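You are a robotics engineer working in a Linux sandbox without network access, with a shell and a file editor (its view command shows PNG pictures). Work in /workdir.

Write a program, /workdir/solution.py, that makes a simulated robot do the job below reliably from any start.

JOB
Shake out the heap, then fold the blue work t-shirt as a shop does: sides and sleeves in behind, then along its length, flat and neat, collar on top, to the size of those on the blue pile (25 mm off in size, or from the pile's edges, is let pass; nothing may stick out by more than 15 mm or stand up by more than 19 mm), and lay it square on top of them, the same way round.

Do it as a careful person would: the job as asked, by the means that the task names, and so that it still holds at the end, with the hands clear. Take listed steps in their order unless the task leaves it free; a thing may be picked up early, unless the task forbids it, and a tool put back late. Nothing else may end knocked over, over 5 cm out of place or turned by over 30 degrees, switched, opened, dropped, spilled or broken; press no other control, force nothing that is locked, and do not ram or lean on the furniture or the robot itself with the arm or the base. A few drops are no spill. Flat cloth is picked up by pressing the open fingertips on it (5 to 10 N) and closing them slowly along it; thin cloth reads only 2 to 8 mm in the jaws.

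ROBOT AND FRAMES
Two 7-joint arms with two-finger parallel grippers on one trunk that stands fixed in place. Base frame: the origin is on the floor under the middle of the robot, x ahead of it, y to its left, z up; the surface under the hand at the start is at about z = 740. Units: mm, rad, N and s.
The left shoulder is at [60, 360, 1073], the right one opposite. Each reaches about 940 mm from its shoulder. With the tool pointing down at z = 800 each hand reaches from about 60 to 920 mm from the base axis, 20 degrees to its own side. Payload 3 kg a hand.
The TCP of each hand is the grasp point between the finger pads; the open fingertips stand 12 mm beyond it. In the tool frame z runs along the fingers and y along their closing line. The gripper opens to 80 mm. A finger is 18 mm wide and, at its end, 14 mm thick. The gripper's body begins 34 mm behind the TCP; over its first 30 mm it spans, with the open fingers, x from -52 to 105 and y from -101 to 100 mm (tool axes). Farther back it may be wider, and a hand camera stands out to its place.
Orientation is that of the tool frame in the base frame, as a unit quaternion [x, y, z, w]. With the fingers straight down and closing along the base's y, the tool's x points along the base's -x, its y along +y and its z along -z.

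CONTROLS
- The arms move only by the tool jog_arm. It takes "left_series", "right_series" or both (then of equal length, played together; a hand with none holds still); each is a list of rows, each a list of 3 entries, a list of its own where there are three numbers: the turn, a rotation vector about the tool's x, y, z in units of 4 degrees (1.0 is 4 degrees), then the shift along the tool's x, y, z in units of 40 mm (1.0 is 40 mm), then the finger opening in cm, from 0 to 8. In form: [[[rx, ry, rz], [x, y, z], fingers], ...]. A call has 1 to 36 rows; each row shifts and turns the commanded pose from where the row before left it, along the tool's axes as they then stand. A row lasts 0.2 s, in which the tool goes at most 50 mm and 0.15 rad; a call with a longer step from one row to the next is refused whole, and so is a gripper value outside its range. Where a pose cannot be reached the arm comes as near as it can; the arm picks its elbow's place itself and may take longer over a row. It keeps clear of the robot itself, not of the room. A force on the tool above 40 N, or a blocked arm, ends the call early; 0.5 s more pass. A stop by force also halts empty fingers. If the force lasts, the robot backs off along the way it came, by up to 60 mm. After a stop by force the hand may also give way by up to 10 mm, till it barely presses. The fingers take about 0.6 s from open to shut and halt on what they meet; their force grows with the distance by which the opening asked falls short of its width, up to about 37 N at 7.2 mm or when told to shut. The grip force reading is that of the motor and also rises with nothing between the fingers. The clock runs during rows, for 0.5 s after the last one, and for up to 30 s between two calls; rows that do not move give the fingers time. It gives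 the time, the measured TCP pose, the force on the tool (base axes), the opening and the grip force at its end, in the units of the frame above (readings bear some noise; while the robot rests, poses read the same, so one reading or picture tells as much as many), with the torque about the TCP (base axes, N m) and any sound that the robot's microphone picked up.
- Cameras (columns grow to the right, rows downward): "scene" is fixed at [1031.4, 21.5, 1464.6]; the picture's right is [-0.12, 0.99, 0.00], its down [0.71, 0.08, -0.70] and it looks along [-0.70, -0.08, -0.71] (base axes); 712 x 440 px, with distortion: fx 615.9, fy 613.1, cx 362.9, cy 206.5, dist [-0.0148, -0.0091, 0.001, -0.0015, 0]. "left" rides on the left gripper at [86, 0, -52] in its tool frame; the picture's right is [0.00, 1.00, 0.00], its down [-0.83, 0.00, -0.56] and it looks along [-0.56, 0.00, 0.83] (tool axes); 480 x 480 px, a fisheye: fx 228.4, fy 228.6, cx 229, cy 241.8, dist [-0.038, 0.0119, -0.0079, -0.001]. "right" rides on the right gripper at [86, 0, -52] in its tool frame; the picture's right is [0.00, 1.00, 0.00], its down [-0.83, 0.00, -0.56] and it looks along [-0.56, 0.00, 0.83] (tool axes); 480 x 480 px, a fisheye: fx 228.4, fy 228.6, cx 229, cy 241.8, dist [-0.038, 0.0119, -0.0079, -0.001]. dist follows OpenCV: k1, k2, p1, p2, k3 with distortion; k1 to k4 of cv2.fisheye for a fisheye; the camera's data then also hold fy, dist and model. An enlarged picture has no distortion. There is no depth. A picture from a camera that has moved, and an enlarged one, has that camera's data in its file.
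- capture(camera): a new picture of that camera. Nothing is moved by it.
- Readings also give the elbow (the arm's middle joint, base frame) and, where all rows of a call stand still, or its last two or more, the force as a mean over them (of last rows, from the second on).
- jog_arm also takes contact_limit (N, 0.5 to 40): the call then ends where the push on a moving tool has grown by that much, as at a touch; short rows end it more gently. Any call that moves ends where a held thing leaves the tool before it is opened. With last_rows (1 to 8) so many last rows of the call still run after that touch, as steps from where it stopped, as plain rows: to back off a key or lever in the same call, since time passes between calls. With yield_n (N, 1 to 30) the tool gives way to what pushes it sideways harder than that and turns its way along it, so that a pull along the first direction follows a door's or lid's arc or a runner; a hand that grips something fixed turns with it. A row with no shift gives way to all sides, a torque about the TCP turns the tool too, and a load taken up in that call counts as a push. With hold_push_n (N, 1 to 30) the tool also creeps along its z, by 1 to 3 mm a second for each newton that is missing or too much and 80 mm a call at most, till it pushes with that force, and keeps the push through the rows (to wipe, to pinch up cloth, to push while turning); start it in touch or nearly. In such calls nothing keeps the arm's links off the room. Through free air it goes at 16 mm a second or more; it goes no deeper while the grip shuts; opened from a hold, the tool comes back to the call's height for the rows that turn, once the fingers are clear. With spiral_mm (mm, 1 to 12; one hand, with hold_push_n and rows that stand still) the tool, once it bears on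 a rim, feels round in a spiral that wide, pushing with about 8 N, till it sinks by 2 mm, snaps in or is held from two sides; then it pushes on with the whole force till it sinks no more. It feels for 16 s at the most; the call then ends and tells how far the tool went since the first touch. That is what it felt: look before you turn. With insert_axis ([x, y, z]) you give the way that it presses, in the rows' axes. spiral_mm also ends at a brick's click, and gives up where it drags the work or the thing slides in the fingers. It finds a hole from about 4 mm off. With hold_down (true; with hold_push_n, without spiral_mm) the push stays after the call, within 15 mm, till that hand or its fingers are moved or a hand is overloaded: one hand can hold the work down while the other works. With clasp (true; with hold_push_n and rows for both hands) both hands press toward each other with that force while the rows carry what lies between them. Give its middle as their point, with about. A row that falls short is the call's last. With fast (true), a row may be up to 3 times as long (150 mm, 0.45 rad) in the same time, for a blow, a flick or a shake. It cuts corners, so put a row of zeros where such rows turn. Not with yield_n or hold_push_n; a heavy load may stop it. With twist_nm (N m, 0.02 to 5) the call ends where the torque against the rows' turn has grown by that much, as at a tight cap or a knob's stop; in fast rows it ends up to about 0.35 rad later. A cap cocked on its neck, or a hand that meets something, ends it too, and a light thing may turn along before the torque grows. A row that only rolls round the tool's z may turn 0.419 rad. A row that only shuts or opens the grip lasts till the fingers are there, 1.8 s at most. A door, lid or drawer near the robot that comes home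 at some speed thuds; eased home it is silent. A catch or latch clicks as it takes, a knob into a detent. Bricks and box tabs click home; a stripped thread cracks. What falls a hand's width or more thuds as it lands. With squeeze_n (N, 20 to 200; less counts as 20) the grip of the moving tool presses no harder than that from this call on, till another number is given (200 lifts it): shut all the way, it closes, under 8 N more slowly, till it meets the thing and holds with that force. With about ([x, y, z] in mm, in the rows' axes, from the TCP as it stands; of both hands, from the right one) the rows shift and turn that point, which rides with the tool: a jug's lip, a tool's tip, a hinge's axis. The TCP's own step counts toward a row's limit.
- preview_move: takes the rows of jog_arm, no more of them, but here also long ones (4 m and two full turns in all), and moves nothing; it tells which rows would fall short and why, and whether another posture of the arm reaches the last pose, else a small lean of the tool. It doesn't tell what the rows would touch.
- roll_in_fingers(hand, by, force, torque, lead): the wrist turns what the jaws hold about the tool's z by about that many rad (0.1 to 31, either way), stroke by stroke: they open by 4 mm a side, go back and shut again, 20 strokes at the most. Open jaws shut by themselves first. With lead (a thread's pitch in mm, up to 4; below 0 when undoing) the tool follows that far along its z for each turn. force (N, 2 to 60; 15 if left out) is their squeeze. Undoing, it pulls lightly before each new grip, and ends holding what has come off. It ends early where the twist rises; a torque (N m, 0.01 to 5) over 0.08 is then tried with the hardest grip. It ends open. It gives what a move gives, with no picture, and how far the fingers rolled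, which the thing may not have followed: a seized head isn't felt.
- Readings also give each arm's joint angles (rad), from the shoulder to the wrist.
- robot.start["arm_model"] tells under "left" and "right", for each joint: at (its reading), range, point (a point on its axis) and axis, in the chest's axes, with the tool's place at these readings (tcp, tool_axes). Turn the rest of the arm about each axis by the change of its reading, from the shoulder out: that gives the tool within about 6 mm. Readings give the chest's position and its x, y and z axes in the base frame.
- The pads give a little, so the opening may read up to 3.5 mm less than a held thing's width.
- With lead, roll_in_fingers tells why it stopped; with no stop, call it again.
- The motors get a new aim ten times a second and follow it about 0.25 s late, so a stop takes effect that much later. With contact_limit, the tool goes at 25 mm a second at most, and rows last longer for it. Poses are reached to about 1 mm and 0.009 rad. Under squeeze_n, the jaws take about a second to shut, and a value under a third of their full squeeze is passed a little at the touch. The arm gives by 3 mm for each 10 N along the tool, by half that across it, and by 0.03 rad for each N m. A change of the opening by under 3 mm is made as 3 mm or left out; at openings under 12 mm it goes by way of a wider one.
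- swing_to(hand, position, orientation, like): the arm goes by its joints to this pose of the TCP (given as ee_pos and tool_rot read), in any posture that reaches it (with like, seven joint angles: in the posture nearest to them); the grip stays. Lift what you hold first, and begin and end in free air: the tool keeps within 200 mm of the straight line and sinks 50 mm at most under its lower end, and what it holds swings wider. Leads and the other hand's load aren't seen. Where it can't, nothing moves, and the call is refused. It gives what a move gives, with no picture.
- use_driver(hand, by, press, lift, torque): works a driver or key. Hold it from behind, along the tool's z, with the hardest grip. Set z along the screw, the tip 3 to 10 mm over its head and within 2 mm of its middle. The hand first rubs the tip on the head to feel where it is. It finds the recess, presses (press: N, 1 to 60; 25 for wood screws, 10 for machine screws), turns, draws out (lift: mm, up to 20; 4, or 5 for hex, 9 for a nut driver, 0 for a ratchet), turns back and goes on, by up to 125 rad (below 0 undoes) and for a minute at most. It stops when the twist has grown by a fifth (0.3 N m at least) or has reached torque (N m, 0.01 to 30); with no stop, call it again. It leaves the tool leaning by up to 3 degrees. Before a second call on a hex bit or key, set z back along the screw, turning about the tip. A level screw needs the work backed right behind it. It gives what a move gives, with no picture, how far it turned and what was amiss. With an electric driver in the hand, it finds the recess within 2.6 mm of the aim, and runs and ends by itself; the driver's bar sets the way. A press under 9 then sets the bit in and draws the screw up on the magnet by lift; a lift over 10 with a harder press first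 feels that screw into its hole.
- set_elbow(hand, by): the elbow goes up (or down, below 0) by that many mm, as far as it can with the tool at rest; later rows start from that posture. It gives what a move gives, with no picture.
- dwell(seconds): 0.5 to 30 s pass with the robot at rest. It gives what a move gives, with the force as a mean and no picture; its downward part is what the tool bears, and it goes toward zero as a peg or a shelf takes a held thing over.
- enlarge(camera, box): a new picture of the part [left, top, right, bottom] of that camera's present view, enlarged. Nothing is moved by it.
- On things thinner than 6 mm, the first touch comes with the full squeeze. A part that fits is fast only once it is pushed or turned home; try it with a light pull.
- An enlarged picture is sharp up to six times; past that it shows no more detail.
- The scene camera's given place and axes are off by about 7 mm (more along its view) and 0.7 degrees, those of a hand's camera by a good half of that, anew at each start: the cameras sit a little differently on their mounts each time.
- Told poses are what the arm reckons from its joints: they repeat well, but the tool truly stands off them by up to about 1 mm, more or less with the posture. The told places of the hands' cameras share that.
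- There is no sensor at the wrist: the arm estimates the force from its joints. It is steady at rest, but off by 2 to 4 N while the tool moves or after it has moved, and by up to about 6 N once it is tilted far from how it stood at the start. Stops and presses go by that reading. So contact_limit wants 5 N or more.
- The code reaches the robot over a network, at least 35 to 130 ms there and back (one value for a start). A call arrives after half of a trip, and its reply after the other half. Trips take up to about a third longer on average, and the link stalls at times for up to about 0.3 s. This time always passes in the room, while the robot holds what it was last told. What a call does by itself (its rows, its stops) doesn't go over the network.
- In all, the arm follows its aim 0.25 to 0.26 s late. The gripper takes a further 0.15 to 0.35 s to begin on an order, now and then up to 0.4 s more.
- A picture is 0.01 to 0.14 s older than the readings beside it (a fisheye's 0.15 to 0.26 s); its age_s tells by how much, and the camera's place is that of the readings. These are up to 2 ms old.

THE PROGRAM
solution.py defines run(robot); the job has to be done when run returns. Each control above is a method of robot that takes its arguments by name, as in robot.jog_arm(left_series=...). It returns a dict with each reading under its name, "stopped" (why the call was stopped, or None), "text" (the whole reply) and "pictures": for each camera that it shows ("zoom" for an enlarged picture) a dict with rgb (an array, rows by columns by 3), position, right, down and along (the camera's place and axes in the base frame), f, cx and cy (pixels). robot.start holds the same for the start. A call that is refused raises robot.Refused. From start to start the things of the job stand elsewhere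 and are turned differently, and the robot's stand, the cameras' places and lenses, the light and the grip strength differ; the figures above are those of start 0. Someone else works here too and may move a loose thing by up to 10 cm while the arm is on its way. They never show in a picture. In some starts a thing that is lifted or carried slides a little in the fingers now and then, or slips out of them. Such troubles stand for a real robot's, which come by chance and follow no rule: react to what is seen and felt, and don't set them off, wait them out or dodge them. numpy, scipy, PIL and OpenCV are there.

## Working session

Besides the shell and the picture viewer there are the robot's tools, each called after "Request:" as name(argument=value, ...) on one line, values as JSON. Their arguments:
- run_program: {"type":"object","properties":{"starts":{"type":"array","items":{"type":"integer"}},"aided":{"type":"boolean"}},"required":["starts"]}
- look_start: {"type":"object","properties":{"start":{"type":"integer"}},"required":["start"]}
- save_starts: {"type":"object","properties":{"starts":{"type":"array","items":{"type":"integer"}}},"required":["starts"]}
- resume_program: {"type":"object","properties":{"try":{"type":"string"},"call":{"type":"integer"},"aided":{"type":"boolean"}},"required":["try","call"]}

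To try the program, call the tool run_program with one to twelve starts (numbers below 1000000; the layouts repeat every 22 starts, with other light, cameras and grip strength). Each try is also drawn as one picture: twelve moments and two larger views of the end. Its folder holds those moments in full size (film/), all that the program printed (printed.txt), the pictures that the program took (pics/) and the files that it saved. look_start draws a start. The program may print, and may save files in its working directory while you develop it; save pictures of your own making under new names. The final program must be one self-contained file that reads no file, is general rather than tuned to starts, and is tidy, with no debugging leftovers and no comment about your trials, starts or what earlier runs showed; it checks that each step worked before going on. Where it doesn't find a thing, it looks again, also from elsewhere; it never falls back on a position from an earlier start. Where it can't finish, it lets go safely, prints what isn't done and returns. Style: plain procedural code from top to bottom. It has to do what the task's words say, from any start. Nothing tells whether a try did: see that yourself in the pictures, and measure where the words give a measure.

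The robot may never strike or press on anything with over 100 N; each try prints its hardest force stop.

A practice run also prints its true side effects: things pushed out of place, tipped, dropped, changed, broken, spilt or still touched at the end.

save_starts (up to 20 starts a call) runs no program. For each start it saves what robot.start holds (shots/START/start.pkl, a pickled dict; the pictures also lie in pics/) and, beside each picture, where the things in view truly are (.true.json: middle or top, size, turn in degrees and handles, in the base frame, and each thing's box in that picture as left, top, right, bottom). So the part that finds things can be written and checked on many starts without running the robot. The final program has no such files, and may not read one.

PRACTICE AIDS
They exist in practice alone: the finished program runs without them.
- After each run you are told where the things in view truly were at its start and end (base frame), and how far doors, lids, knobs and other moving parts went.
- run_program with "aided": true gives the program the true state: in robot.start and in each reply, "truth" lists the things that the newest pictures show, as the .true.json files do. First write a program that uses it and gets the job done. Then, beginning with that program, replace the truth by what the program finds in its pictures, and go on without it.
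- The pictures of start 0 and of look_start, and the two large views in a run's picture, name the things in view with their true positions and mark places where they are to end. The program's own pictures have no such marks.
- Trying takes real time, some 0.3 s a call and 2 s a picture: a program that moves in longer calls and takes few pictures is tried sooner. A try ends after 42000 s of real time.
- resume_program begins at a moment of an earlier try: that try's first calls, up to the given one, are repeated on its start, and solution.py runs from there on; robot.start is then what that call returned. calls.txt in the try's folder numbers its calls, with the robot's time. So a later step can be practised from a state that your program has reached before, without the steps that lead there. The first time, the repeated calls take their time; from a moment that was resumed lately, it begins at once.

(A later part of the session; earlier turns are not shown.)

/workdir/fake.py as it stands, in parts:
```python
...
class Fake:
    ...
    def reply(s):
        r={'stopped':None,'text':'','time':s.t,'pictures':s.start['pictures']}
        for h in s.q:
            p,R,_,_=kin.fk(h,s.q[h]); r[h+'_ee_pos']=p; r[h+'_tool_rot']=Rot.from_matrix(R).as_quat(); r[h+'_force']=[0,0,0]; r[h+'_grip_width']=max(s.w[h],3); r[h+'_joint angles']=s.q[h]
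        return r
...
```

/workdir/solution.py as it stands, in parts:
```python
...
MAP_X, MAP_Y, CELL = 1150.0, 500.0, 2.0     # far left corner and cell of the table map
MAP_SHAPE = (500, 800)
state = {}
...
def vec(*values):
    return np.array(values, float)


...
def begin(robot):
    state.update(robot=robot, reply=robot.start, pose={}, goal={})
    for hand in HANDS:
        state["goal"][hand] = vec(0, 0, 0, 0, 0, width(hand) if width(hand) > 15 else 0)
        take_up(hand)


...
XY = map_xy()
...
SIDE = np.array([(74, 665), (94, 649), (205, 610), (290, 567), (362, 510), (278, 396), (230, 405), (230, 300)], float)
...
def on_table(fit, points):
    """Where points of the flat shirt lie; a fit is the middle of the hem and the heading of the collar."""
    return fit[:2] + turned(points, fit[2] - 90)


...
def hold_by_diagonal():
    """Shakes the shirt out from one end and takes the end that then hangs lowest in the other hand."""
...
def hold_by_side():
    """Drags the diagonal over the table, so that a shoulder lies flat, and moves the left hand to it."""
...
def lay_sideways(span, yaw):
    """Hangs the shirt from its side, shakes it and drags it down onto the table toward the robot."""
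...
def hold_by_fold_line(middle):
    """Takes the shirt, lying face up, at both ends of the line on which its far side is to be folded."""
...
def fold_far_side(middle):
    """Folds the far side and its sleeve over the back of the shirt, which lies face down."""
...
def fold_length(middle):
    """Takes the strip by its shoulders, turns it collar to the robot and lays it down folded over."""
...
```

```bash
cd /workdir && ls && ls src && wc -l src/* && cat src/a_core.py
```

```text
__pycache__
build.sh
exp.py
exp009.py
fake.py
geo.py
grid.py
kin.py
lib0.py
m.png
m2.png
montage.py
old
pics
runs
shots
solution.py
src
start0
t1.py
t2.py
t3.py
a_core.py
b_survey.py
c_unfold.py
d_fold.py
z_dbg.py
  285 src/a_core.py
   83 src/b_survey.py
  126 src/c_unfold.py
   77 src/d_fold.py
   32 src/z_dbg.py
  603 total
import cv2
import numpy as np
from scipy import ndimage, optimize
from scipy.spatial.transform import Rotation

HANDS = ("left", "right")
SHOULDER = {"left": np.array([60.0, 360.0, 1073.0]), "right": np.array([60.0, -360.0, 1073.0])}
TABLE = 740.0
TIP = 12.0                                  # the fingertips stand this far beyond the TCP
MAP_X, MAP_Y, CELL = 1150.0, 500.0, 2.0     # far left corner and cell of the table map
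MAP_SHAPE = (500, 800)

state = {}


class Setback(Exception):
    """A step did not work out."""


def vec(*values):
    return np.array(values, float)


def unit(v):
    return np.asarray(v, float) / np.linalg.norm(v)


def heading(v):
    return float(np.degrees(np.arctan2(v[1], v[0])))


def turned(v, degrees):
    c, s = np.cos(np.radians(degrees)), np.sin(np.radians(degrees))
    return np.asarray(v, float) @ np.array([[c, s], [-s, c]])


def near_angle(angle, wanted, period=360.0):
    return (angle - wanted + period / 2) % period - period / 2 + wanted


# ---------------------------------------------------------------- motion
# A hand's goal is (x, y, height of the fingertips over the table, yaw, pitch, opening).
# At yaw 0 the camera is on the robot's side of the fingers and they close along y;
# a positive pitch leans the fingers away from the camera.

def tool_pose(hand, goal):
    """The TCP's pose for a goal; the tool leans outward or inward as far as the arm's reach asks."""
    x, y, height, yaw, pitch = goal[:5]
    position = vec(x, y, TABLE + TIP + height)
    offset = position - SHOULDER[hand]
    outward = unit(offset * [1, 1, 0])
    leans = np.radians(np.arange(-50, 100, 0.25))
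    total = leans + np.radians(pitch) * np.cos(np.radians(yaw - heading(outward)))
    wrist = np.hypot(np.hypot(*offset[:2]) - 207 * np.sin(total) - 88 * np.cos(total),
                     offset[2] + 207 * np.cos(total) - 88 * np.sin(total))
    lean = leans[np.argmin(np.abs(leans) + 0.1 * np.abs(wrist - np.clip(wrist, 250, 695)))]
    upright = Rotation.from_euler("ZY", [yaw, -pitch], degrees=True) * Rotation.from_quat([0, 1, 0, 0])
    return position, Rotation.from_rotvec(lean * np.cross(outward, [0, 0, 1])) * upright


def measured(hand):
    reply = state["reply"]
    return np.array(reply[hand + "_ee_pos"], float), Rotation.from_quat(reply[hand + "_tool_rot"])


def width(hand):
    return state["reply"][hand + "_grip_width"]


def place(hand):
    return state["goal"][hand][:3].copy()


def take_up(hand):
    """Goes on from where the hand really is."""
    position, orientation = state["pose"][hand] = measured(hand)
    goal = state["goal"][hand]
    goal[:3] = position - [0, 0, TABLE + TIP]
    twist = (orientation * tool_pose(hand, goal)[1].inv()).as_rotvec(degrees=True)[2]
    goal[3] += twist


def begin(robot):
    state.update(robot=robot, reply=robot.start, pose={}, goal={})
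    for hand in HANDS:
        state["goal"][hand] = vec(0, 0, 0, 0, 0, width(hand) if width(hand) > 15 else 0)
        take_up(hand)


def play(paths, **options):
    """Runs each hand through its list of (goal, position, orientation), one to a row."""
    for first in range(0, len(next(iter(paths.values()))), 36):
        series = {}
        for hand, path in paths.items():
            rows = series[hand + "_series"] = []
            for goal, position, orientation in path[first:first + 36]:
                back = state["pose"][hand][1].inv()
                rows.append([((back * orientation).as_rotvec(degrees=True) / 4).tolist(),
                             (back.apply(position - state["pose"][hand][0]) / 40).tolist(), float(goal[5]) / 10])
                state["pose"][hand], state["goal"][hand] = (position, orientation), goal.copy()
        state["reply"] = state["robot"].jog_arm(**series, **options)
        dbg_reply(paths)
        astray = any(np.linalg.norm(measured(h)[0] - state["pose"][h][0]) > 16
                     or (measured(h)[1].inv() * state["pose"][h][1]).magnitude() > 0.07 for h in paths)
        if astray or state["reply"]["stopped"] or "out of reach" in state["reply"]["text"]:
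            for hand in paths:
                take_up(hand)
            return False
    return True


def leg(starts, ends, speed):
    """The rows that take the hands together from one goal to the next; the speed is in mm a second."""
    slip = {h: (starts[h][2] * tool_pose(h, starts[h][0])[1].inv()).as_rotvec() for h in ends}

    def at(hand, t):
        goal = starts[hand][0] + t * (ends[hand] - starts[hand][0])
        position, orientation = tool_pose(hand, goal)
        return goal, position, Rotation.from_rotvec((1 - t) * slip[hand]) * orientation

    times = np.linspace(0, 1, 41)
    effort = np.full(40, 1e-6)
    for hand in ends:
        _, positions, orientations = zip(*(at(hand, t) for t in times))
        orientations = Rotation.concatenate(orientations)
        effort = np.maximum.reduce([effort, np.linalg.norm(np.diff(positions, axis=0), axis=1) / (0.2 * speed),
                                    (orientations[:-1].inv() * orientations[1:]).magnitude() / 0.27])
    total = np.r_[0, np.cumsum(effort)]
    count = max(1, int(np.ceil(total[-1] - 0.01)))
    return {h: [at(h, t) for t in np.interp(np.arange(1, count + 1) / count * total[-1], total, times)] for h in ends}


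def route(speed, rest=0, after=None, **goals):
    """Rows through each hand's list of goals; what a goal leaves out or gives as None stays as it is."""
    goals = {h: g if isinstance(g, list) else [g] for h, g in goals.items()}
    paths = after or {h: [] for h in goals}
    for k in range(max(len(g) for g in goals.values())):
        starts = {h: paths[h][-1] if paths[h] else (state["goal"][h], *state["pose"][h]) for h in goals}
        ends = {}
        for hand, goal in goals.items():
            given = tuple(goal[min(k, len(goal) - 1)]) + (None,) * 6
            ends[hand] = vec(*(old if new is None else new for old, new in zip(starts[hand][0], given)))
        for hand, rows in leg(starts, ends, speed).items():
            paths[hand] += rows
    return {h: path + path[-1:] * rest for h, path in paths.items()}


def move(speed, rest=0, **goals):
    return play(route(speed, rest, **goals), fast=True)


def work_fingers(hands, opening, rows, rest):
    """Brings the fingers to the opening over so many rows and lets them settle."""
    paths = {}
    for hand in hands:
        goal, (position, orientation) = state["goal"][hand], state["pose"][hand]
        steps = list(np.linspace(goal[5], opening, rows + 1)[1:]) + [opening] * rest
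        paths[hand] = [(np.r_[goal[:5], w], position + [0, 0, 0.1 * ((len(steps) - k - 1) % 2)], orientation)
                       for k, w in enumerate(steps)]
    return play(paths)


def pinch(opening=50.0, thickness=2.0, above=70.0, **spots):
    """Presses the open fingertips on the cloth at each hand's (xy, yaw) and closes them."""
    for hand, (xy, yaw) in spots.items():
        along = tool_pose(hand, (*xy, 0, yaw, 0))[1].apply([0, 0, 1])
        spots[hand] = (xy - TIP * along[:2], yaw, -TIP * (1 + along[2]) + 9 * np.hypot(*along[:2]))
    move(500, **{h: [(*xy, thickness + above, yaw, 0, opening), (*xy, thickness + low + 20)]
                 for h, (xy, yaw, low) in spots.items()})
    goals = {}
    for hand, (xy, yaw, low) in spots.items():
        touch = vec(*xy, thickness + low) - np.clip(measured(hand)[0] - state["pose"][hand][0], -3, 3)
        goals[hand] = [touch + [0, 0, 4], touch - [0, 0, 3]]
    play(route(60, **goals))
    work_fingers(spots, 0.0, *DBG["close"])
    dbg("pinched")
    return all(width(h) > 0.5 for h in spots)


def let_go(opening=30.0, rise=90.0, **slides):
    """Opens the fingers a little and draws them off the cloth, first sideways and then up."""
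    work_fingers(slides, opening, 1, 2)
    move(300, **{h: [place(h) + [*slide, 4], place(h) + [*slide, rise]] for h, slide in slides.items()})


def untwist(hand, goal):
    """Swings a free hand to a goal if its arm has wound itself up about the shoulder."""
    angles = state["reply"][hand + "_joint angles"]
    if abs(angles[0] - angles[2]) < 2.0:
        return
    position, orientation = tool_pose(hand, goal)
    turn = -np.radians(heading(position - SHOULDER[hand]))
    try:
        state["reply"] = state["robot"].swing_to(
            hand=hand, position=position.tolist(), orientation=orientation.as_quat().tolist(),
            like=[0.7 * turn, 0.3, 0.3 * turn, 1.8, 0.0, 1.0, float(turn + np.radians(goal[3]))])
    except state["robot"].Refused as refusal:
        return dbg("swing refused " + str(refusal))
    state["goal"][hand][3:5] = goal[3:5]
    take_up(hand)
    dbg_reply({hand: []})


# ---------------------------------------------------------------- pictures

def capture(camera):
    return state["robot"].capture(camera=camera)["pictures"][camera]


def sample(picture, points):
    """A hand camera's colours at a grid of points, and which of them it sees clear of the fingers."""
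    d = (np.asarray(points) - picture["position"]).astype(np.float32)
    x, y, z = (d @ np.asarray(picture[axis], np.float32) for axis in ("right", "down", "along"))
    k = [float(c) for c in picture["dist"]]
    r = np.hypot(x, y) + 1e-6
    t = np.arctan2(r, z)
    t2 = t * t
    scale = t * (1 + t2 * (k[0] + t2 * (k[1] + t2 * (k[2] + t2 * k[3])))) / r
    u = picture["cx"] + picture["f"] * scale * x
    v = picture["cy"] + picture["fy"] * scale * y
    rows, columns = picture["rgb"].shape[:2]
    seen = (t < 1.0) & (u >= 0) & (v >= 0) & (u <= columns - 1) & (v <= rows - 1)
    seen &= y < z * np.where(np.abs(x) < 0.27 * z, 0.5, 0.25)
    rgb = cv2.remap(picture["rgb"], u.astype(np.float32), v.astype(np.float32), cv2.INTER_LINEAR)
    rgb[~seen] = 0
    return rgb, seen


def map_xy():
    rows, columns = np.indices(MAP_SHAPE, dtype=np.float32)
    return np.stack([MAP_X - CELL * rows, MAP_Y - CELL * columns], -1)


XY = map_xy()


def from_above(picture, height):
    """The picture laid onto the plane that high over the table."""
    return sample(picture, np.concatenate([XY, np.full(MAP_SHAPE + (1,), TABLE + height, np.float32)], -1))


def look(height=350.0, **spots):
    """Holds each hand's camera over its spot and takes a picture."""
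    goals = {h: (xy[0] + 95, xy[1], height, 0, -12, 80) for h, xy in spots.items()}
    for hand, goal in goals.items():
        untwist(hand, goal)
    move(500, rest=2, **goals)
    pictures = {hand: capture(hand) for hand in spots}
    dbg_keep(pictures)
    return pictures


def blueness(rgb):
    soft = cv2.GaussianBlur(rgb.astype(np.float32), (0, 0), 0.8)
    return (soft[..., 2] - soft[..., 0]) / (soft[..., 2] + soft[..., 0] + 12)


def tidy(mask, size=3):
    return ndimage.binary_fill_holes(cv2.morphologyEx(mask.astype(np.uint8), cv2.MORPH_OPEN, np.ones((size, size))))


def largest(mask):
    count, labels, stats, _ = cv2.connectedComponentsWithStats(mask.astype(np.uint8), connectivity=4)
    if count < 2:
        return np.zeros(mask.shape, bool)
    return labels == 1 + np.argmax(stats[1:, cv2.CC_STAT_AREA])


def shirt_in(picture, height=4.0):
    """A view from above, the cells that show the shirt, and the points of its rim that are in plain view."""
    view, seen = from_above(picture, height)
    seen &= XY[..., 1] > state["pile_left"]
    mask = largest(tidy((blueness(view) > 0.15) & seen))
    if mask.sum() < 500:
        raise Setback("the shirt is not in view")
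    rim = max(cv2.findContours(mask.astype(np.uint8), cv2.RETR_EXTERNAL, cv2.CHAIN_APPROX_NONE)[0], key=len)[:, 0]
    rim = rim[cv2.erode(seen.astype(np.uint8), np.ones((7, 7)))[rim[:, 1], rim[:, 0]] > 0]
    return view, mask, XY[rim[:, 1], rim[:, 0]].astype(float)


def tip_of(points, scores, depth=45.0):
    """The end of a patch of cloth that scores best, and the way that it points."""
    end = points[scores > scores.max() - 4].mean(0)
    near = points[np.linalg.norm(points - end, axis=1) < depth]
    return end, unit(end - near.mean(0))
```

```bash
cd /workdir && cat src/b_survey.py src/c_unfold.py
```

```text
# ---------------------------------------------------------------- the table and the pile

def wood_mask(view, spot):
    """The cells that have the colour of the table top at the spot."""
    soft = cv2.GaussianBlur(view.astype(np.float32), (0, 0), 1.5)
    tone = (soft[..., 1] - soft[..., 2]) / (soft[..., 1] + soft[..., 2] + 12)
    here = np.linalg.norm(XY - spot, axis=-1) < 60
    return tidy((tone > 0.6 * np.median(tone[here])) & (soft[..., 1] > 0.45 * np.median(soft[here][:, 1])), 5)


def survey():
    """Finds the table's near and left edges, and the pile."""
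    pictures = look(390, left=(400, 120), right=(450, -680))
    view, seen = from_above(pictures["right"], 45)
    pile = largest(tidy((blueness(view) > 0.2) & seen & (XY[..., 1] < -400)))
    state["pile_xy"] = XY[pile].mean(0).astype(float)
    state["pile_left"] = float(XY[pile][:, 1].max() + 25)
    bare = vec(state["pile_xy"][0] - 60, state["pile_left"] + 120)
    wood = largest(wood_mask(from_above(pictures["right"], 0)[0], bare))
    columns = np.nonzero((XY[0, :, 1] < -250) & (XY[0, :, 1] > -900) & wood.any(0))[0]
    state["near"] = float(np.percentile([XY[wood[:, c], c, 0].min() for c in columns], 30))
    view = from_above(pictures["left"], 0)[0]
    wood = largest(wood_mask(view, vec(bare[0], -290)) | (blueness(view) > 0.2))
    rows = np.nonzero((abs(XY[:, 0, 0] - state["near"] - 190) < 170) & wood.any(1))[0]
    state["left"] = float(np.percentile([XY[r, wood[r], 1].max() for r in rows], 30))
    dbg_img("table", view, wood); dbg("survey", near=state["near"], left=state["left"], pile=state["pile_xy"], pile_left=state["pile_left"])


# ---------------------------------------------------------------- the shirt's shape

# One side of the flat shirt, from the collar to the side seam: (out from the middle, up from the hem).
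SIDE = np.array([(74, 665), (94, 649), (205, 610), (290, 567), (362, 510), (278, 396), (230, 405), (230, 300)], float)
HALF_BODY, LENGTH = 230.0, 665.0


def side_points(sign):
    lengths = np.r_[0, np.cumsum(np.linalg.norm(np.diff(SIDE, axis=0), axis=1))]
    along = np.arange(0, lengths[-1], 10.0)
    return np.stack([sign * np.interp(along, lengths, SIDE[:, 0]), np.interp(along, lengths, SIDE[:, 1])], -1)


def on_table(fit, points):
    """Where points of the flat shirt lie; a fit is the middle of the hem and the heading of the collar."""
    return fit[:2] + turned(points, fit[2] - 90)


def fit_side(rim, sign, expected, spread=50):
    """Lays the shoulder and sleeve over the rim; sign is 1 for the side to the right, looking to the collar.

    Gives the fit and its mean miss in mm."""
    blank = np.ones(MAP_SHAPE, np.uint8)
    blank[np.round((MAP_X - rim[:, 0]) / CELL).astype(int), np.round((MAP_Y - rim[:, 1]) / CELL).astype(int)] = 0
    distance = CELL * cv2.distanceTransform(blank, cv2.DIST_L2, 5)

    def misses(points):
        cells = [(MAP_X - points[..., 0]) / CELL, (MAP_Y - points[..., 1]) / CELL]
        return np.minimum(ndimage.map_coordinates(distance, cells, order=1, cval=30), 30)

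    model, armpit = side_points(sign), SIDE[6] * [sign, 1]
    trials = []
    for angle in np.arange(expected - spread, expected + spread + 1, 3.0):
        origins = rim[::3] - turned(armpit, angle - 90)
        scores = misses(origins[:, None] + turned(model, angle - 90)).mean(1)
        trials.append((scores.min(), *origins[np.argmin(scores)], angle))
    centre = model.mean(0)

    def as_fit(p):
        return np.r_[p[:2] - turned(centre, p[2] - 90), p[2]]

    first = np.array(min(trials)[1:])
    first[:2] = on_table(first, centre)
    best = optimize.minimize(lambda p: misses(on_table(as_fit(p), model)).mean(), first, method="Nelder-Mead",
                             options={"initial_simplex": first + np.vstack([np.zeros(3), np.diag([5, 5, 2])]),
                                      "xatol": 0.2, "fatol": 0.02})
    return as_fit(best.x), float(best.fun)


def fit_line(points):
    """A point on the straight edge that most of the points lie on, and its direction."""
    dx, dy, x, y = cv2.fitLine(points.astype(np.float32), cv2.DIST_HUBER, 3, 0.01, 0.01).ravel()
    return vec(x, y), vec(dx, dy)


# ---------------------------------------------------------------- shaking out

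def heap_tip():
    """Looks down on the heap and gives its most outstanding end and the way that it points."""
    middle = vec(state["near"] + 260, state["left"] - 170)
    for _ in range(3):
        view, mask, _ = shirt_in(look(330, left=(min(middle[0], 560) - 30, middle[1]))["left"], 8)
        points = XY[mask].astype(float)
        offset, middle = np.linalg.norm(points.mean(0) - middle), points.mean(0)
        if offset < 90:
            break
    end, outward = tip_of(points, np.linalg.norm(points - middle, axis=1))
    dbg_img("heap", view, mask, [end])
    return end, outward


def hold_by_diagonal():
    """Shakes the shirt out from one end and takes the end that then hangs lowest in the other hand."""
    near = state["near"]
    end, outward = heap_tip()
    move(500, right=(near + 200, -600, 330, 60, 0))
    pinch(60, 6, 140, left=(end - 22 * outward, np.clip(near_angle(heading(-outward), -70), -200, 60)))
    x = max(near + 170, 500)
    rows = route(520, left=[(x, 20, 340, -20), (x, -40, 890, -40)])
    rows = route(700, 1, rows, left=[(x, -40, 790), (x, -40, 890)] * 2)
    play(route(300, 2, rows, left=(x, -230, 790)), fast=True)
    dbg("hang")
    move(300, rest=1, left=[(x, -120, 730), (x, 200, 560, -60), (x, 430, 470, -80)],
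         right=[(None,), (None,), (x + 40, -170, 270, 60, -12)])
    view, mask, _ = shirt_in(capture("right"), 5)
    points = XY[mask].astype(float)
    end, outward = tip_of(points, -points[:, 1])
    dbg_img("tail", view, mask, [end]); dbg("tail", end=end, out=outward)
    pinch(50, 4, right=(end - 20 * outward, np.clip(near_angle(heading(-outward), 90), 30, 150)))


def hold_by_side():
    """Drags the diagonal over the table, so that a shoulder lies flat, and moves the left hand to it."""
    x, y = max(state["near"] + 80, 410), min(-380, state["left"] - 610)
    rows = route(450, 2, right=[(x + 60, place("right")[1] - 120, 290, 90), (x, y, 550, 90, 25)],
                 left=[(x + 60, y + 640, 550, -80), (x, y + 645, 550, -90, 25)])
    rows = route(350, 0, rows, right=[(x, y, 470), (x + 300, y, 220, 90, 10), (x + 310, y + 30, 220)],
                 left=[(x, y + 645, 470), (x + 300, y + 645, 220, -90, 10), (x + 330, y + 590, 60, -60, 0)])
    play(rows, fast=True)
    let_go(55, 150, left=(0, 0))
    view, mask, rim = shirt_in(look(290, left=(x + 70, y + 370))["left"])
    fit, miss = fit_side(rim, -1, 125)
    spot = on_table(fit, (-138, 615))
    dbg_img("third", view, mask, [spot], [on_table(fit, side_points(-1))]); dbg("third", fit=fit, miss=miss)
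    pinch(50, 2, left=(spot, near_angle(fit[2] + 180, -60)))


def tauten(steps=7):
    """Draws the hands apart until the cloth between them begins to pull."""
    def pull():
        return (state["reply"]["right_force"][1] - state["reply"]["left_force"][1]) / 2

    for _ in range(steps):
        log("   span", round(place("left")[1] - place("right")[1]), "pull", round(pull(), 1))
        if pull() > 3:
            break
        move(80, left=place("left") + [0, 7, 0], right=place("right") - [0, 7, 0])
    return place("left")[1] - place("right")[1]


def lay_sideways(span, yaw):
    """Hangs the shirt from its side, shakes it and drags it down onto the table toward the robot."""
    end = max(state["near"] + 15, 320)
    y = max(min(state["left"] - 75, 150), state["pile_left"] + 640)
    x = end + 260

    def both(x, height, spread):
        return {"left": (x, y, height, -90, 0), "right": (x, y - spread, height, yaw, 0)}

    def through(speed, rest, after, *stations):
        return route(speed, rest, after, **{h: [s[h] for s in stations] for h in HANDS})

    if span is None:
        play(through(450, 0, None, both(x, 400, 440), both(x, 600, 515)), fast=True)
        span = tauten() - 10
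        rows = None
    else:
        rows = through(350, 0, None, both(x + 30, 300, span), both(x, 600, span))
    rows = through(700, 1, rows, *[both(x, 510, span), both(x, 600, span)] * 2)
    far = min(end + 540, 885, state["near"] + 555)
    rows = through(300, 1, rows, both(far - 60, 540, span), both(far, 520, span))
    rows = through(250, 0, rows, both(far - 10, (far - end) / 1.12, span), both(end, 12 if yaw < 0 else 30, span))
    play(rows, fast=True)
    dbg("laid")
    let_go(left=(0, 25), right=(0, -20 if yaw < 0 else 0))
    return vec(end + 230, y - 300)


def look_along(middle):
    """The shirt's rim, each half as the nearer hand sees it."""
    pictures = look(left=middle + [0, 170], right=middle - [0, 170])
    views = {h: shirt_in(pictures[h]) for h in HANDS}
    rim = np.vstack([views["left"][2][views["left"][2][:, 1] > middle[1]],
                     views["right"][2][views["right"][2][:, 1] <= middle[1]]])
    view = np.where(XY[..., 1:] > middle[1], views["left"][0], views["right"][0])
    return view, rim


def hem_corner(rim, up):
    """The far corner of the hem of a shirt that lies with its collar to the left."""
    out = turned(up, -90)
    scores = rim @ (out - up)
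    return rim[scores > scores.max() - 3].mean(0)


def hold_by_fold_line(middle):
    """Takes the shirt, lying face up, at both ends of the line on which its far side is to be folded."""
    view, rim = look_along(middle)
    fit, miss = fit_side(rim, 1, 90, 30)
    up = turned([1, 0], fit[2])
    out = turned(up, -90)
    shoulder = on_table(fit, (136, 616))
    corner = hem_corner(rim, up)
    edge = rim[(np.abs((rim - corner) @ out + 92) < 12) & ((rim - corner) @ up < 120)]
    hem = edge.mean(0) + 15 * up
    dbg_img("faceup", view, None, [shoulder, corner, hem], [on_table(fit, side_points(1))]); dbg("faceup", fit=fit, miss=miss, span=np.linalg.norm(shoulder - hem))
    yaw = heading(shoulder - hem) - 180
    pinch(50, 2, left=(shoulder, yaw), right=(hem, yaw))
    return np.linalg.norm(shoulder - hem)
```

```bash
cd /workdir && cat src/d_fold.py src/z_dbg.py exp.py build.sh; echo ------; cat fake.py; echo -----; cat t3.py; echo ----; cat kin.py
```

```text
# ---------------------------------------------------------------- folding

WIDTH = 277.0


def crease_of(rim):
    """The near edge of the shirt: a point on it and the way to the collar."""
    low, high = rim[:, 1].min() + 60, rim[:, 1].max() - 70
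    near = [rim[np.abs(rim[:, 1] - y) < 5] for y in np.arange(low, high, 10)]
    point, up = fit_line(np.array([p[np.argmin(p[:, 0])] for p in near if len(p)]))
    return point, up * np.sign(up[1])


def fold_far_side(middle):
    """Folds the far side and its sleeve over the back of the shirt, which lies face down."""
    view, rim = look_along(middle)
    fit, miss = fit_side(rim, 1, 90, 30)
    crease, up = crease_of(rim)
    out = turned(up, -90)
    corner = hem_corner(rim, up) + 14 * (up - out)
    inset = 22
    while True:
        sleeve = on_table(fit, vec(330, 468) - inset * unit((114, -84)))
        if np.linalg.norm(sleeve - SHOULDER["left"][:2]) < 865 or inset > 90:
            break
        inset += 4
    radial = heading(sleeve - SHOULDER["left"][:2])
    yaw = radial if np.linalg.norm(sleeve - SHOULDER["left"][:2]) > 775 or DBG["radial"] else heading(up) - 180
    dbg_img("facedown", view, None, [sleeve, corner, crease], [on_table(fit, side_points(1))]); dbg("facedown", fit=fit, miss=miss, inset=inset, yaw=yaw, hemwidth=(corner - crease) @ out + 14, armpit=(on_table(fit, SIDE[6]) - crease) @ out)
    pinch(45, 2, left=(sleeve, yaw), right=(corner, heading(up) - 180))
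    goals = {}
    for hand, spot in (("left", sleeve), ("right", corner)):
        flap = max((spot - crease) @ out - WIDTH, 20)
        line = spot - flap * out
        goals[hand] = [(*(line + along * flap * out), height, None, pitch) for along, height, pitch in
                       ((0.6, 0.55 * flap, 0), (0, 0.85 * flap, 0), (-0.6, 0.55 * flap + 5, -20), (-1, 18, -25))]
        if hand == "right" or yaw < -60:
            goals[hand] = [g[:3] for g in goals[hand]]
    move(220, **goals)
    let_go(24, left=-25 * out, right=-20 * out)
    return crease + WIDTH / 2 * out


def fold_length(middle):
    """Takes the strip by its shoulders, turns it collar to the robot and lays it down folded over."""
    view, rim = look_along(middle)
    crease, up = crease_of(rim)
    out = turned(up, -90)
    across, along = (rim - crease) @ out, (rim - crease) @ up
    widths = [across[np.abs(along - a) < 8].max() for a in np.linspace(along.min() + 30, along.max() - 60, 7)]
    spots = []
    for side in (widths[-1] - 24, 24):
        top = along[np.abs(across - side) < 6].max()
        spots.append(crease + side * out + (top - 16) * up)
    span = np.linalg.norm(spots[0] - spots[1])
    hang = (spots[0] + spots[1] - 2 * crease) @ up / 2 - along.min()
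    dbg_img("strip", view, None, spots); dbg("strip", widths=np.array(widths), span=span, hang=hang, length=np.ptp(along))
    yaw = heading(out)
    pinch(50, 4, left=(spots[0], yaw - 180), right=(spots[1], yaw))
    start = (spots[0] + spots[1]) / 2
    fold, y = max(state["near"] + 60, 350), min(state["left"] - 165, 60)

    def through(speed, rest, after, *stations):
        return route(speed, rest, after, **{
            hand: [(*(vec(x, y) + turned([side * span / 2, 0], turn)), height, turn - 90 - 90 * side)
                   for x, y, height, turn in stations] for hand, side in (("left", 1), ("right", -1))})

    rows = through(300, 0, None, (start[0] + 20, start[1] - 90, 200, 15), (start[0] + 70, y - 40, 450, 50),
                   (fold + 290, y, hang + 25, 90))
    play(through(300, 3, rows, (fold + 320, y, hang + 15, 90)), fast=True)
    dbg("hanging", "scene")
    rows = through(220, 1, None, (fold + 300, y, hang - 5, 90), (fold - 50, y, hang - 320, 90))
    play(through(220, 0, rows, (fold + 60, y, hang - 345, 90), (fold + 305, y, 30, 90)), fast=True)
    let_go(24, left=(25, 0), right=(25, 0))
    return vec(fold + 170, y)
import time, pickle
DBG={"t0":time.time(),"n":0,"k":0,"close":(5,3),"radial":False,"calls":0}
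def log(*a):
    with open("log.txt","a") as f: print(*a,file=f)
def truth():
    for t in state["reply"].get("truth", []):
        if t["name"].startswith("blue work"): DBG["truth"]=t
    return DBG.get("truth")
def ints(v): return np.round(np.asarray(v,float)).astype(int).tolist()
def dbg_keep(pictures):
    DBG["k"]+=1; pickle.dump((pictures,{k:v for k,v in state.items() if k in ("near","left","pile_left","pile_xy")},state["reply"].get("truth")),open(f"k{DBG['k']:02d}.pkl","wb"))
def dbg_reply(paths):
    r=state["reply"]; s=f"   jog t={r['time']:.1f} rows={len(next(iter(paths.values())))}"
    for h in paths:
        p,R=state["pose"][h]; q,Q=measured(h)
        s+=f" | {h[0]} {ints(q)} err={ints(q-p)} {np.degrees((R.inv()*Q).magnitude()):.1f}deg F={ints(r[h+'_force'])} w={width(h)} q={np.round(r[h+'_joint angles'],1).tolist()}"
    extra=[l for l in r["text"].split("\n") if not l.startswith(("time","left_","right_","chest","left joints","right joints")) and "so far" not in l]
    log(s, "!! "+r["stopped"] if r["stopped"] else "", *["!! "+e for e in extra if e!=r["stopped"]])
def dbg(tag,*cams, **kw):
    r=state["reply"]; t=truth()
    log(f"[{tag}] t={r['time']:.1f} wall={time.time()-DBG['t0']:.0f}", *[f"{k}={np.round(np.asarray(v,float),1).tolist() if isinstance(v,(np.ndarray,float,np.floating)) else v}" for k,v in kw.items()], *([ "own",ints(t["own_corners"]),"neck",ints(t["neck"]),"top",t["top_z"],"open",t["lies_open"]] if t else []))
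    if t:
        x={k:v for k,v in t.items() if k not in ("name","own_corners","neck","top_z","lies_open","corners","centre","box")}
        if x: log("    more",x)
    for c in cams: dbg_img(tag+"_"+c, capture(c)["rgb"])
def dbg_img(tag,rgb,mask=None,pts=(),lines=()):
    im=np.ascontiguousarray(rgb[...,::-1]); DBG["n"]+=1
    px=lambda p:(int(round((MAP_Y-p[1])/CELL)),int(round((MAP_X-p[0])/CELL)))
    if mask is not None: cv2.drawContours(im,cv2.findContours(mask.astype("u1"),cv2.RETR_EXTERNAL,cv2.CHAIN_APPROX_NONE)[0],-1,(0,255,0),1)
    for p in pts: cv2.circle(im,px(p),3,(0,0,255),-1)
    for l in lines: cv2.polylines(im,[np.array([px(p) for p in l])],False,(0,255,255),1)
    cv2.imwrite(f"d{DBG['n']:02d}_{tag}.png",im)
def run(robot):
    begin(robot)
    c=ints(truth()["centre"][:2])
    k={649:0,585:3,613:2,607:6,536:1,496:5}.get(c[0],0)
    DBG["close"]={0:(3,2),3:(1,4),2:(4,0)}.get(k,(5,3)); DBG["radial"]=k==5
    survey()
    hold_by_diagonal()
    hold_by_side()
    middle=lay_sideways(None,90)
    span=hold_by_fold_line(middle)
    middle=lay_sideways(span,-90)
    strip=fold_far_side(middle)
    packet=fold_length(vec(strip[0]+40,middle[1]))
    move(400,right=(packet[0],-420,300,0))
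    view,mask,rim=shirt_in(look(left=packet)["left"],12)
    dbg_img("packet",view,mask); dbg("packet","scene",rect=np.r_[cv2.minAreaRect(rim.astype("f4"))[1]])
#!/bin/bash
cat src/[a-x]_*.py src/z_dbg.py exp.py > solution.py && python3 -m py_compile solution.py && date
------
"""Kinematic stand-in for the robot: checks rows and reach offline."""
import numpy as np, pickle, kin
from scipy.spatial.transform import Rotation as Rot
class Fake:
    class Refused(Exception): pass
    def __init__(s, start=0):
        s.start=pickle.load(open(f'/workdir/shots/{start}/start.pkl','rb')); s.t=0
        s.q={h:np.array(s.start[h+'_joint angles']) for h in ('left','right')}
        s.cmd={h:(np.array(s.start[h+'_ee_pos']),Rot.from_quat(s.start[h+'_tool_rot'])) for h in s.q}; s.w={h:80 for h in s.q}
    def reply(s):
        r={'stopped':None,'text':'','time':s.t,'pictures':s.start['pictures']}
        for h in s.q:
            p,R,_,_=kin.fk(h,s.q[h]); r[h+'_ee_pos']=p; r[h+'_tool_rot']=Rot.from_matrix(R).as_quat(); r[h+'_force']=[0,0,0]; r[h+'_grip_width']=max(s.w[h],3); r[h+'_joint angles']=s.q[h]
        return r
    def jog_arm(s, left_series=None, right_series=None, fast=False, **kw):
        n=len(left_series or right_series); s.t+=0.5+0.2*n; worst={}; gap=1e9
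        for k in range(n):
            for h,rows in (('left',left_series),('right',right_series)):
                if not rows: continue
                t,d,g=rows[k]; assert np.linalg.norm(d)*40<=(150 if fast else 50)+1e-6 and np.radians(np.linalg.norm(t)*4)<=(0.45 if fast else 0.15)+1e-6 and 0<=g<=8,(rows[k])
                p,R=s.cmd[h]; p=p+R.apply(np.array(d)*40); R=R*Rot.from_rotvec(np.array(t)*4,degrees=True); s.cmd[h]=(p,R); s.w[h]=g*10
                s.q[h],e,a=kin.ik(h,p,R,s.q[h],25)
                if e+3*a>max(4,worst.get(h,[0])[0]): worst[h]=(e+3*a,k,n,np.round(p),round(e),round(a),np.round(s.q[h],2))
            P={}
            for h in s.q:
                t,R,pts,_=kin.fk(h,s.q[h]); body=[t-R[:,2]*65+R[:,1]*y for y in (-70,0,70)]+[t-R[:,2]*52+R[:,0]*70]
                P[h]=np.vstack([np.linspace(pts[3],pts[4],6),np.linspace(pts[4],pts[6],2),np.linspace(pts[6],t-R[:,2]*65,3),body])
            gap=min(gap,np.linalg.norm(P['left'][:,None]-P['right'][None],axis=2).min())
        for h,v in worst.items(): print('  SHORT',f't={s.t:.1f}',h,*v[1:])
        if gap<150: print('  CLOSE',f't={s.t:.1f}',round(gap),np.round(s.cmd['left'][0]),np.round(s.cmd['right'][0]))
        return s.reply()
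    def capture(s,camera): return s.reply()
-----
import os; exec(open('solution.py').read()); from fake import Fake
os.makedirs('/tmp/x',exist_ok=True); os.chdir('/tmp/x')
for near,left,pl in ((385,195,-530),(350,70,-660),(265,230,-500)):
  for kind in ("away","toward","ss"):
    print(near,left,kind); begin(Fake()); state.update(near=near,left=left,pile_left=pl)
    tips=iter([(vec(near+110,left-150),vec(-.94,.34)),(vec(near+170,min(left-260,-90)),vec(0,-1)),(vec(near+130,(-100 if kind!='ss' else pl+330)),vec(-1,0))])
    tip_of=lambda *a: next(tips); heap_tip=lambda h: next(tips); hanging_length=lambda *a:770
    unfold(kind); print('  time',state['reply']['time'])
----
import pickle, numpy as np
from scipy.spatial.transform import Rotation as Rot
from lib0 import down
ST=pickle.load(open('/workdir/shots/0/start.pkl','rb')); AM=ST['arm_model']
def rod(a,t):
    K=np.array([[0,-a[2],a[1]],[a[2],0,-a[0]],[-a[1],a[0],0]]); return np.eye(3)+np.sin(t)*K+(1-np.cos(t))*K@K
def fk(h,q):
    m=AM[h]; R=np.eye(3); t=np.array([0,0,1073.]); pts=[];axs=[]
    for a,p,d in zip(np.array(m['axis']),np.array(m['point']),np.asarray(q)-m['at']):
        a=a/np.linalg.norm(a)
        pts.append(R@p+t); axs.append(R@a); Q=rod(a,d); t=t+R@(p-Q@p); R=R@Q
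    return R@m['tcp']+t, R@np.array(m['tool_axes']).T, np.array(pts), np.array(axs)
def ik(h,p,R,q,it=40):
    q=np.array(q,float); rng=np.array(AM[h]['range']); R=R.as_matrix(); q0=np.array([0.1,0,0.1,2,0,1.1,0.2])
    for i in range(it):
        t,Q,pts,axs=fk(h,q)
        e=np.r_[(np.asarray(p)-t)/300,Rot.from_matrix(R@Q.T).as_rotvec()]
        if np.abs(e).max()<1e-3 and i>2: break
        J=np.vstack([np.cross(axs,t-pts).T/300,axs.T])
        free=np.ones(7)
        for _ in range(2):
            Jf=J*free; Ji=Jf.T@np.linalg.inv(Jf@Jf.T+1e-3*np.eye(6))
            mid=rng.mean(1); g=-0.05*((q-mid)/(rng[:,1]-mid))**5
            dq=Ji@e+(np.eye(7)-Ji@Jf)@(g*free)
            free=free*~(((q<=rng[:,0])&(dq<0))|((q>=rng[:,1])&(dq>0)))
        q=np.clip(q+dq*min(1,0.3/np.abs(dq).max()),rng[:,0],rng[:,1])
    return q,np.linalg.norm(e[:3])*300,np.degrees(np.linalg.norm(e[3:]))
def track(h,goals,q=None,verbose=True):
    from lib0 import line
    q=np.array(AM[h]['at']) if q is None else q; out=[]
    for p,R in goals:
        t,Q,_,_=fk(h,q); Q=Rot.from_matrix(Q); worst=0
        n=int(max(np.linalg.norm(t-p)/80,(Q.inv()*R).magnitude()/0.25))+1
        for a,b,_ in line(t,Q,p,R,0,n):
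            q,e,r=ik(h,a,b,q,15); worst=max(worst,e+3*r)
        q,e,r=ik(h,p,R,q)
        out.append((e,r,worst))
        if verbose: print(h,np.round(p),'err',round(e,1),round(r,1),'worst',round(worst),np.round(q,2),'elbow',np.round(fk(h,q)[2][3]))
    return q,out
```

```bash
cd /workdir && cat > t4.py <<'EOF'
import os,sys; exec(open('solution.py').read()); from fake import Fake
os.makedirs('/tmp/x',exist_ok=True); os.chdir('/tmp/x')
dbg_keep=lambda *a:None; dbg_img=lambda *a,**k:None
FULL=np.vstack([SIDE[:-1],[(230,0),(-230,0)],(SIDE[:-1]*[-1,1])[::-1]])
def synth(poly):
    m=np.zeros(MAP_SHAPE,np.uint8); cv2.fillPoly(m,[np.round(np.c_[(MAP_Y-poly[:,1])/CELL,(MAP_X-poly[:,0])/CELL]).astype(np.int32)],1)
    rim=max(cv2.findContours(m,cv2.RETR_EXTERNAL,cv2.CHAIN_APPROX_NONE)[0],key=len)[:,0]
    return np.zeros(MAP_SHAPE+(3,),np.uint8),m>0,XY[rim[:,1],rim[:,0]].astype(float)
cur={}
shirt_in=lambda *a: synth(cur['p'])
for near,left,pl in ((385,195,-530),(350,100,-640),(245,260,-480)):
    print('==',near,left); begin(Fake()); state.update(near=near,left=left,pile_left=pl)
    T=lambda s: print('  ',s,round(state['reply']['time'],1))
    heap_tip=lambda:(vec(near+110,left-150),vec(-.94,.34))
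    cur['p']=np.array([(near+130,-90),(near+230,-90),(near+230,200),(near+130,200)],float)
    hold_by_diagonal(); T('diag')
    x,y=max(near+80,410),min(-380,left-610)
    cur['p']=on_table(vec(x+420,y-50,125),FULL); hold_by_side(); T('side')
    middle=lay_sideways(None,90); T('lay1')
    end=middle[0]-230
    cur['p']=on_table(vec(end+200,middle[1]-320,90),FULL); span=hold_by_fold_line(middle); T('foldline')
    middle=lay_sideways(span,-90); T('lay2')
    P=FULL.copy(); P[:,0]=np.maximum(P[:,0],-138)
    cur['p']=on_table(vec(end+138,middle[1]-320,90),P); strip=fold_far_side(middle); T('far')
    P[:,0]=np.minimum(P[:,0],138); cur['p']=on_table(vec(end+138,middle[1]-320,90),P)
    fold_length(vec(strip[0]+40,middle[1])); T('len')
EOF
./build.sh && time python3 t4.py
```

```text
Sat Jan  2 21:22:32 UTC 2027
== 385 195
   diag 20.5
   side 34.0
   lay1 49.1
   foldline 56.5
   lay2 66.4
   far 78.9
  CLOSE t=84.1 101 [652. 120. 776.] [424. 118. 776.]
   len 98.9
== 350 100
   diag 20.7
   side 34.4
   lay1 49.9
   foldline 57.3
   lay2 68.1
   far 80.6
  CLOSE t=85.8 101 [618.  26. 776.] [390.  24. 776.]
   len 100.6
== 245 260
   diag 20.5
   side 34.0
   lay1 49.1
   foldline 56.5
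   lay2 66.4Traceback (most recent call last):
  File "/workdir/t4.py", line 24, in <module>
    cur['p']=on_table(vec(end+138,middle[1]-320,90),P); strip=fold_far_side(middle); T('far')
                                                              ~~~~~~~~~~~~~^^^^^^^^
  File "<string>", line 512, in fold_far_side
  File "<string>", line 466, in look_along
  File "<string>", line 246, in look
  File "<string>", line 194, in untwist
AttributeError: 'Fake' object has no attribute 'swing_to'

real	0m5.049s
user	0m4.971s
sys	0m0.130s
```

```bash
cd /workdir && cat >> fake.py <<'EOF'
    def swing_to(s,hand,position,orientation,like=None):
        R=Rot.from_quat(orientation); s.q[hand],e,a=kin.ik(hand,position,R,like,200); s.cmd[hand]=(np.array(position),R); s.t+=3; print('  swing',hand,round(e),round(a)); return s.reply()
EOF
python3 t4.py | tail -12
```

```text
   len 100.6
== 245 260
   diag 20.5
   side 34.0
   lay1 49.1
   foldline 56.5
   lay2 66.4
  swing left 0 0
   far 81.9
  swing right 0 0
  CLOSE t=89.7 99 [572. 158. 776.] [344. 160. 776.]
   len 104.5
```

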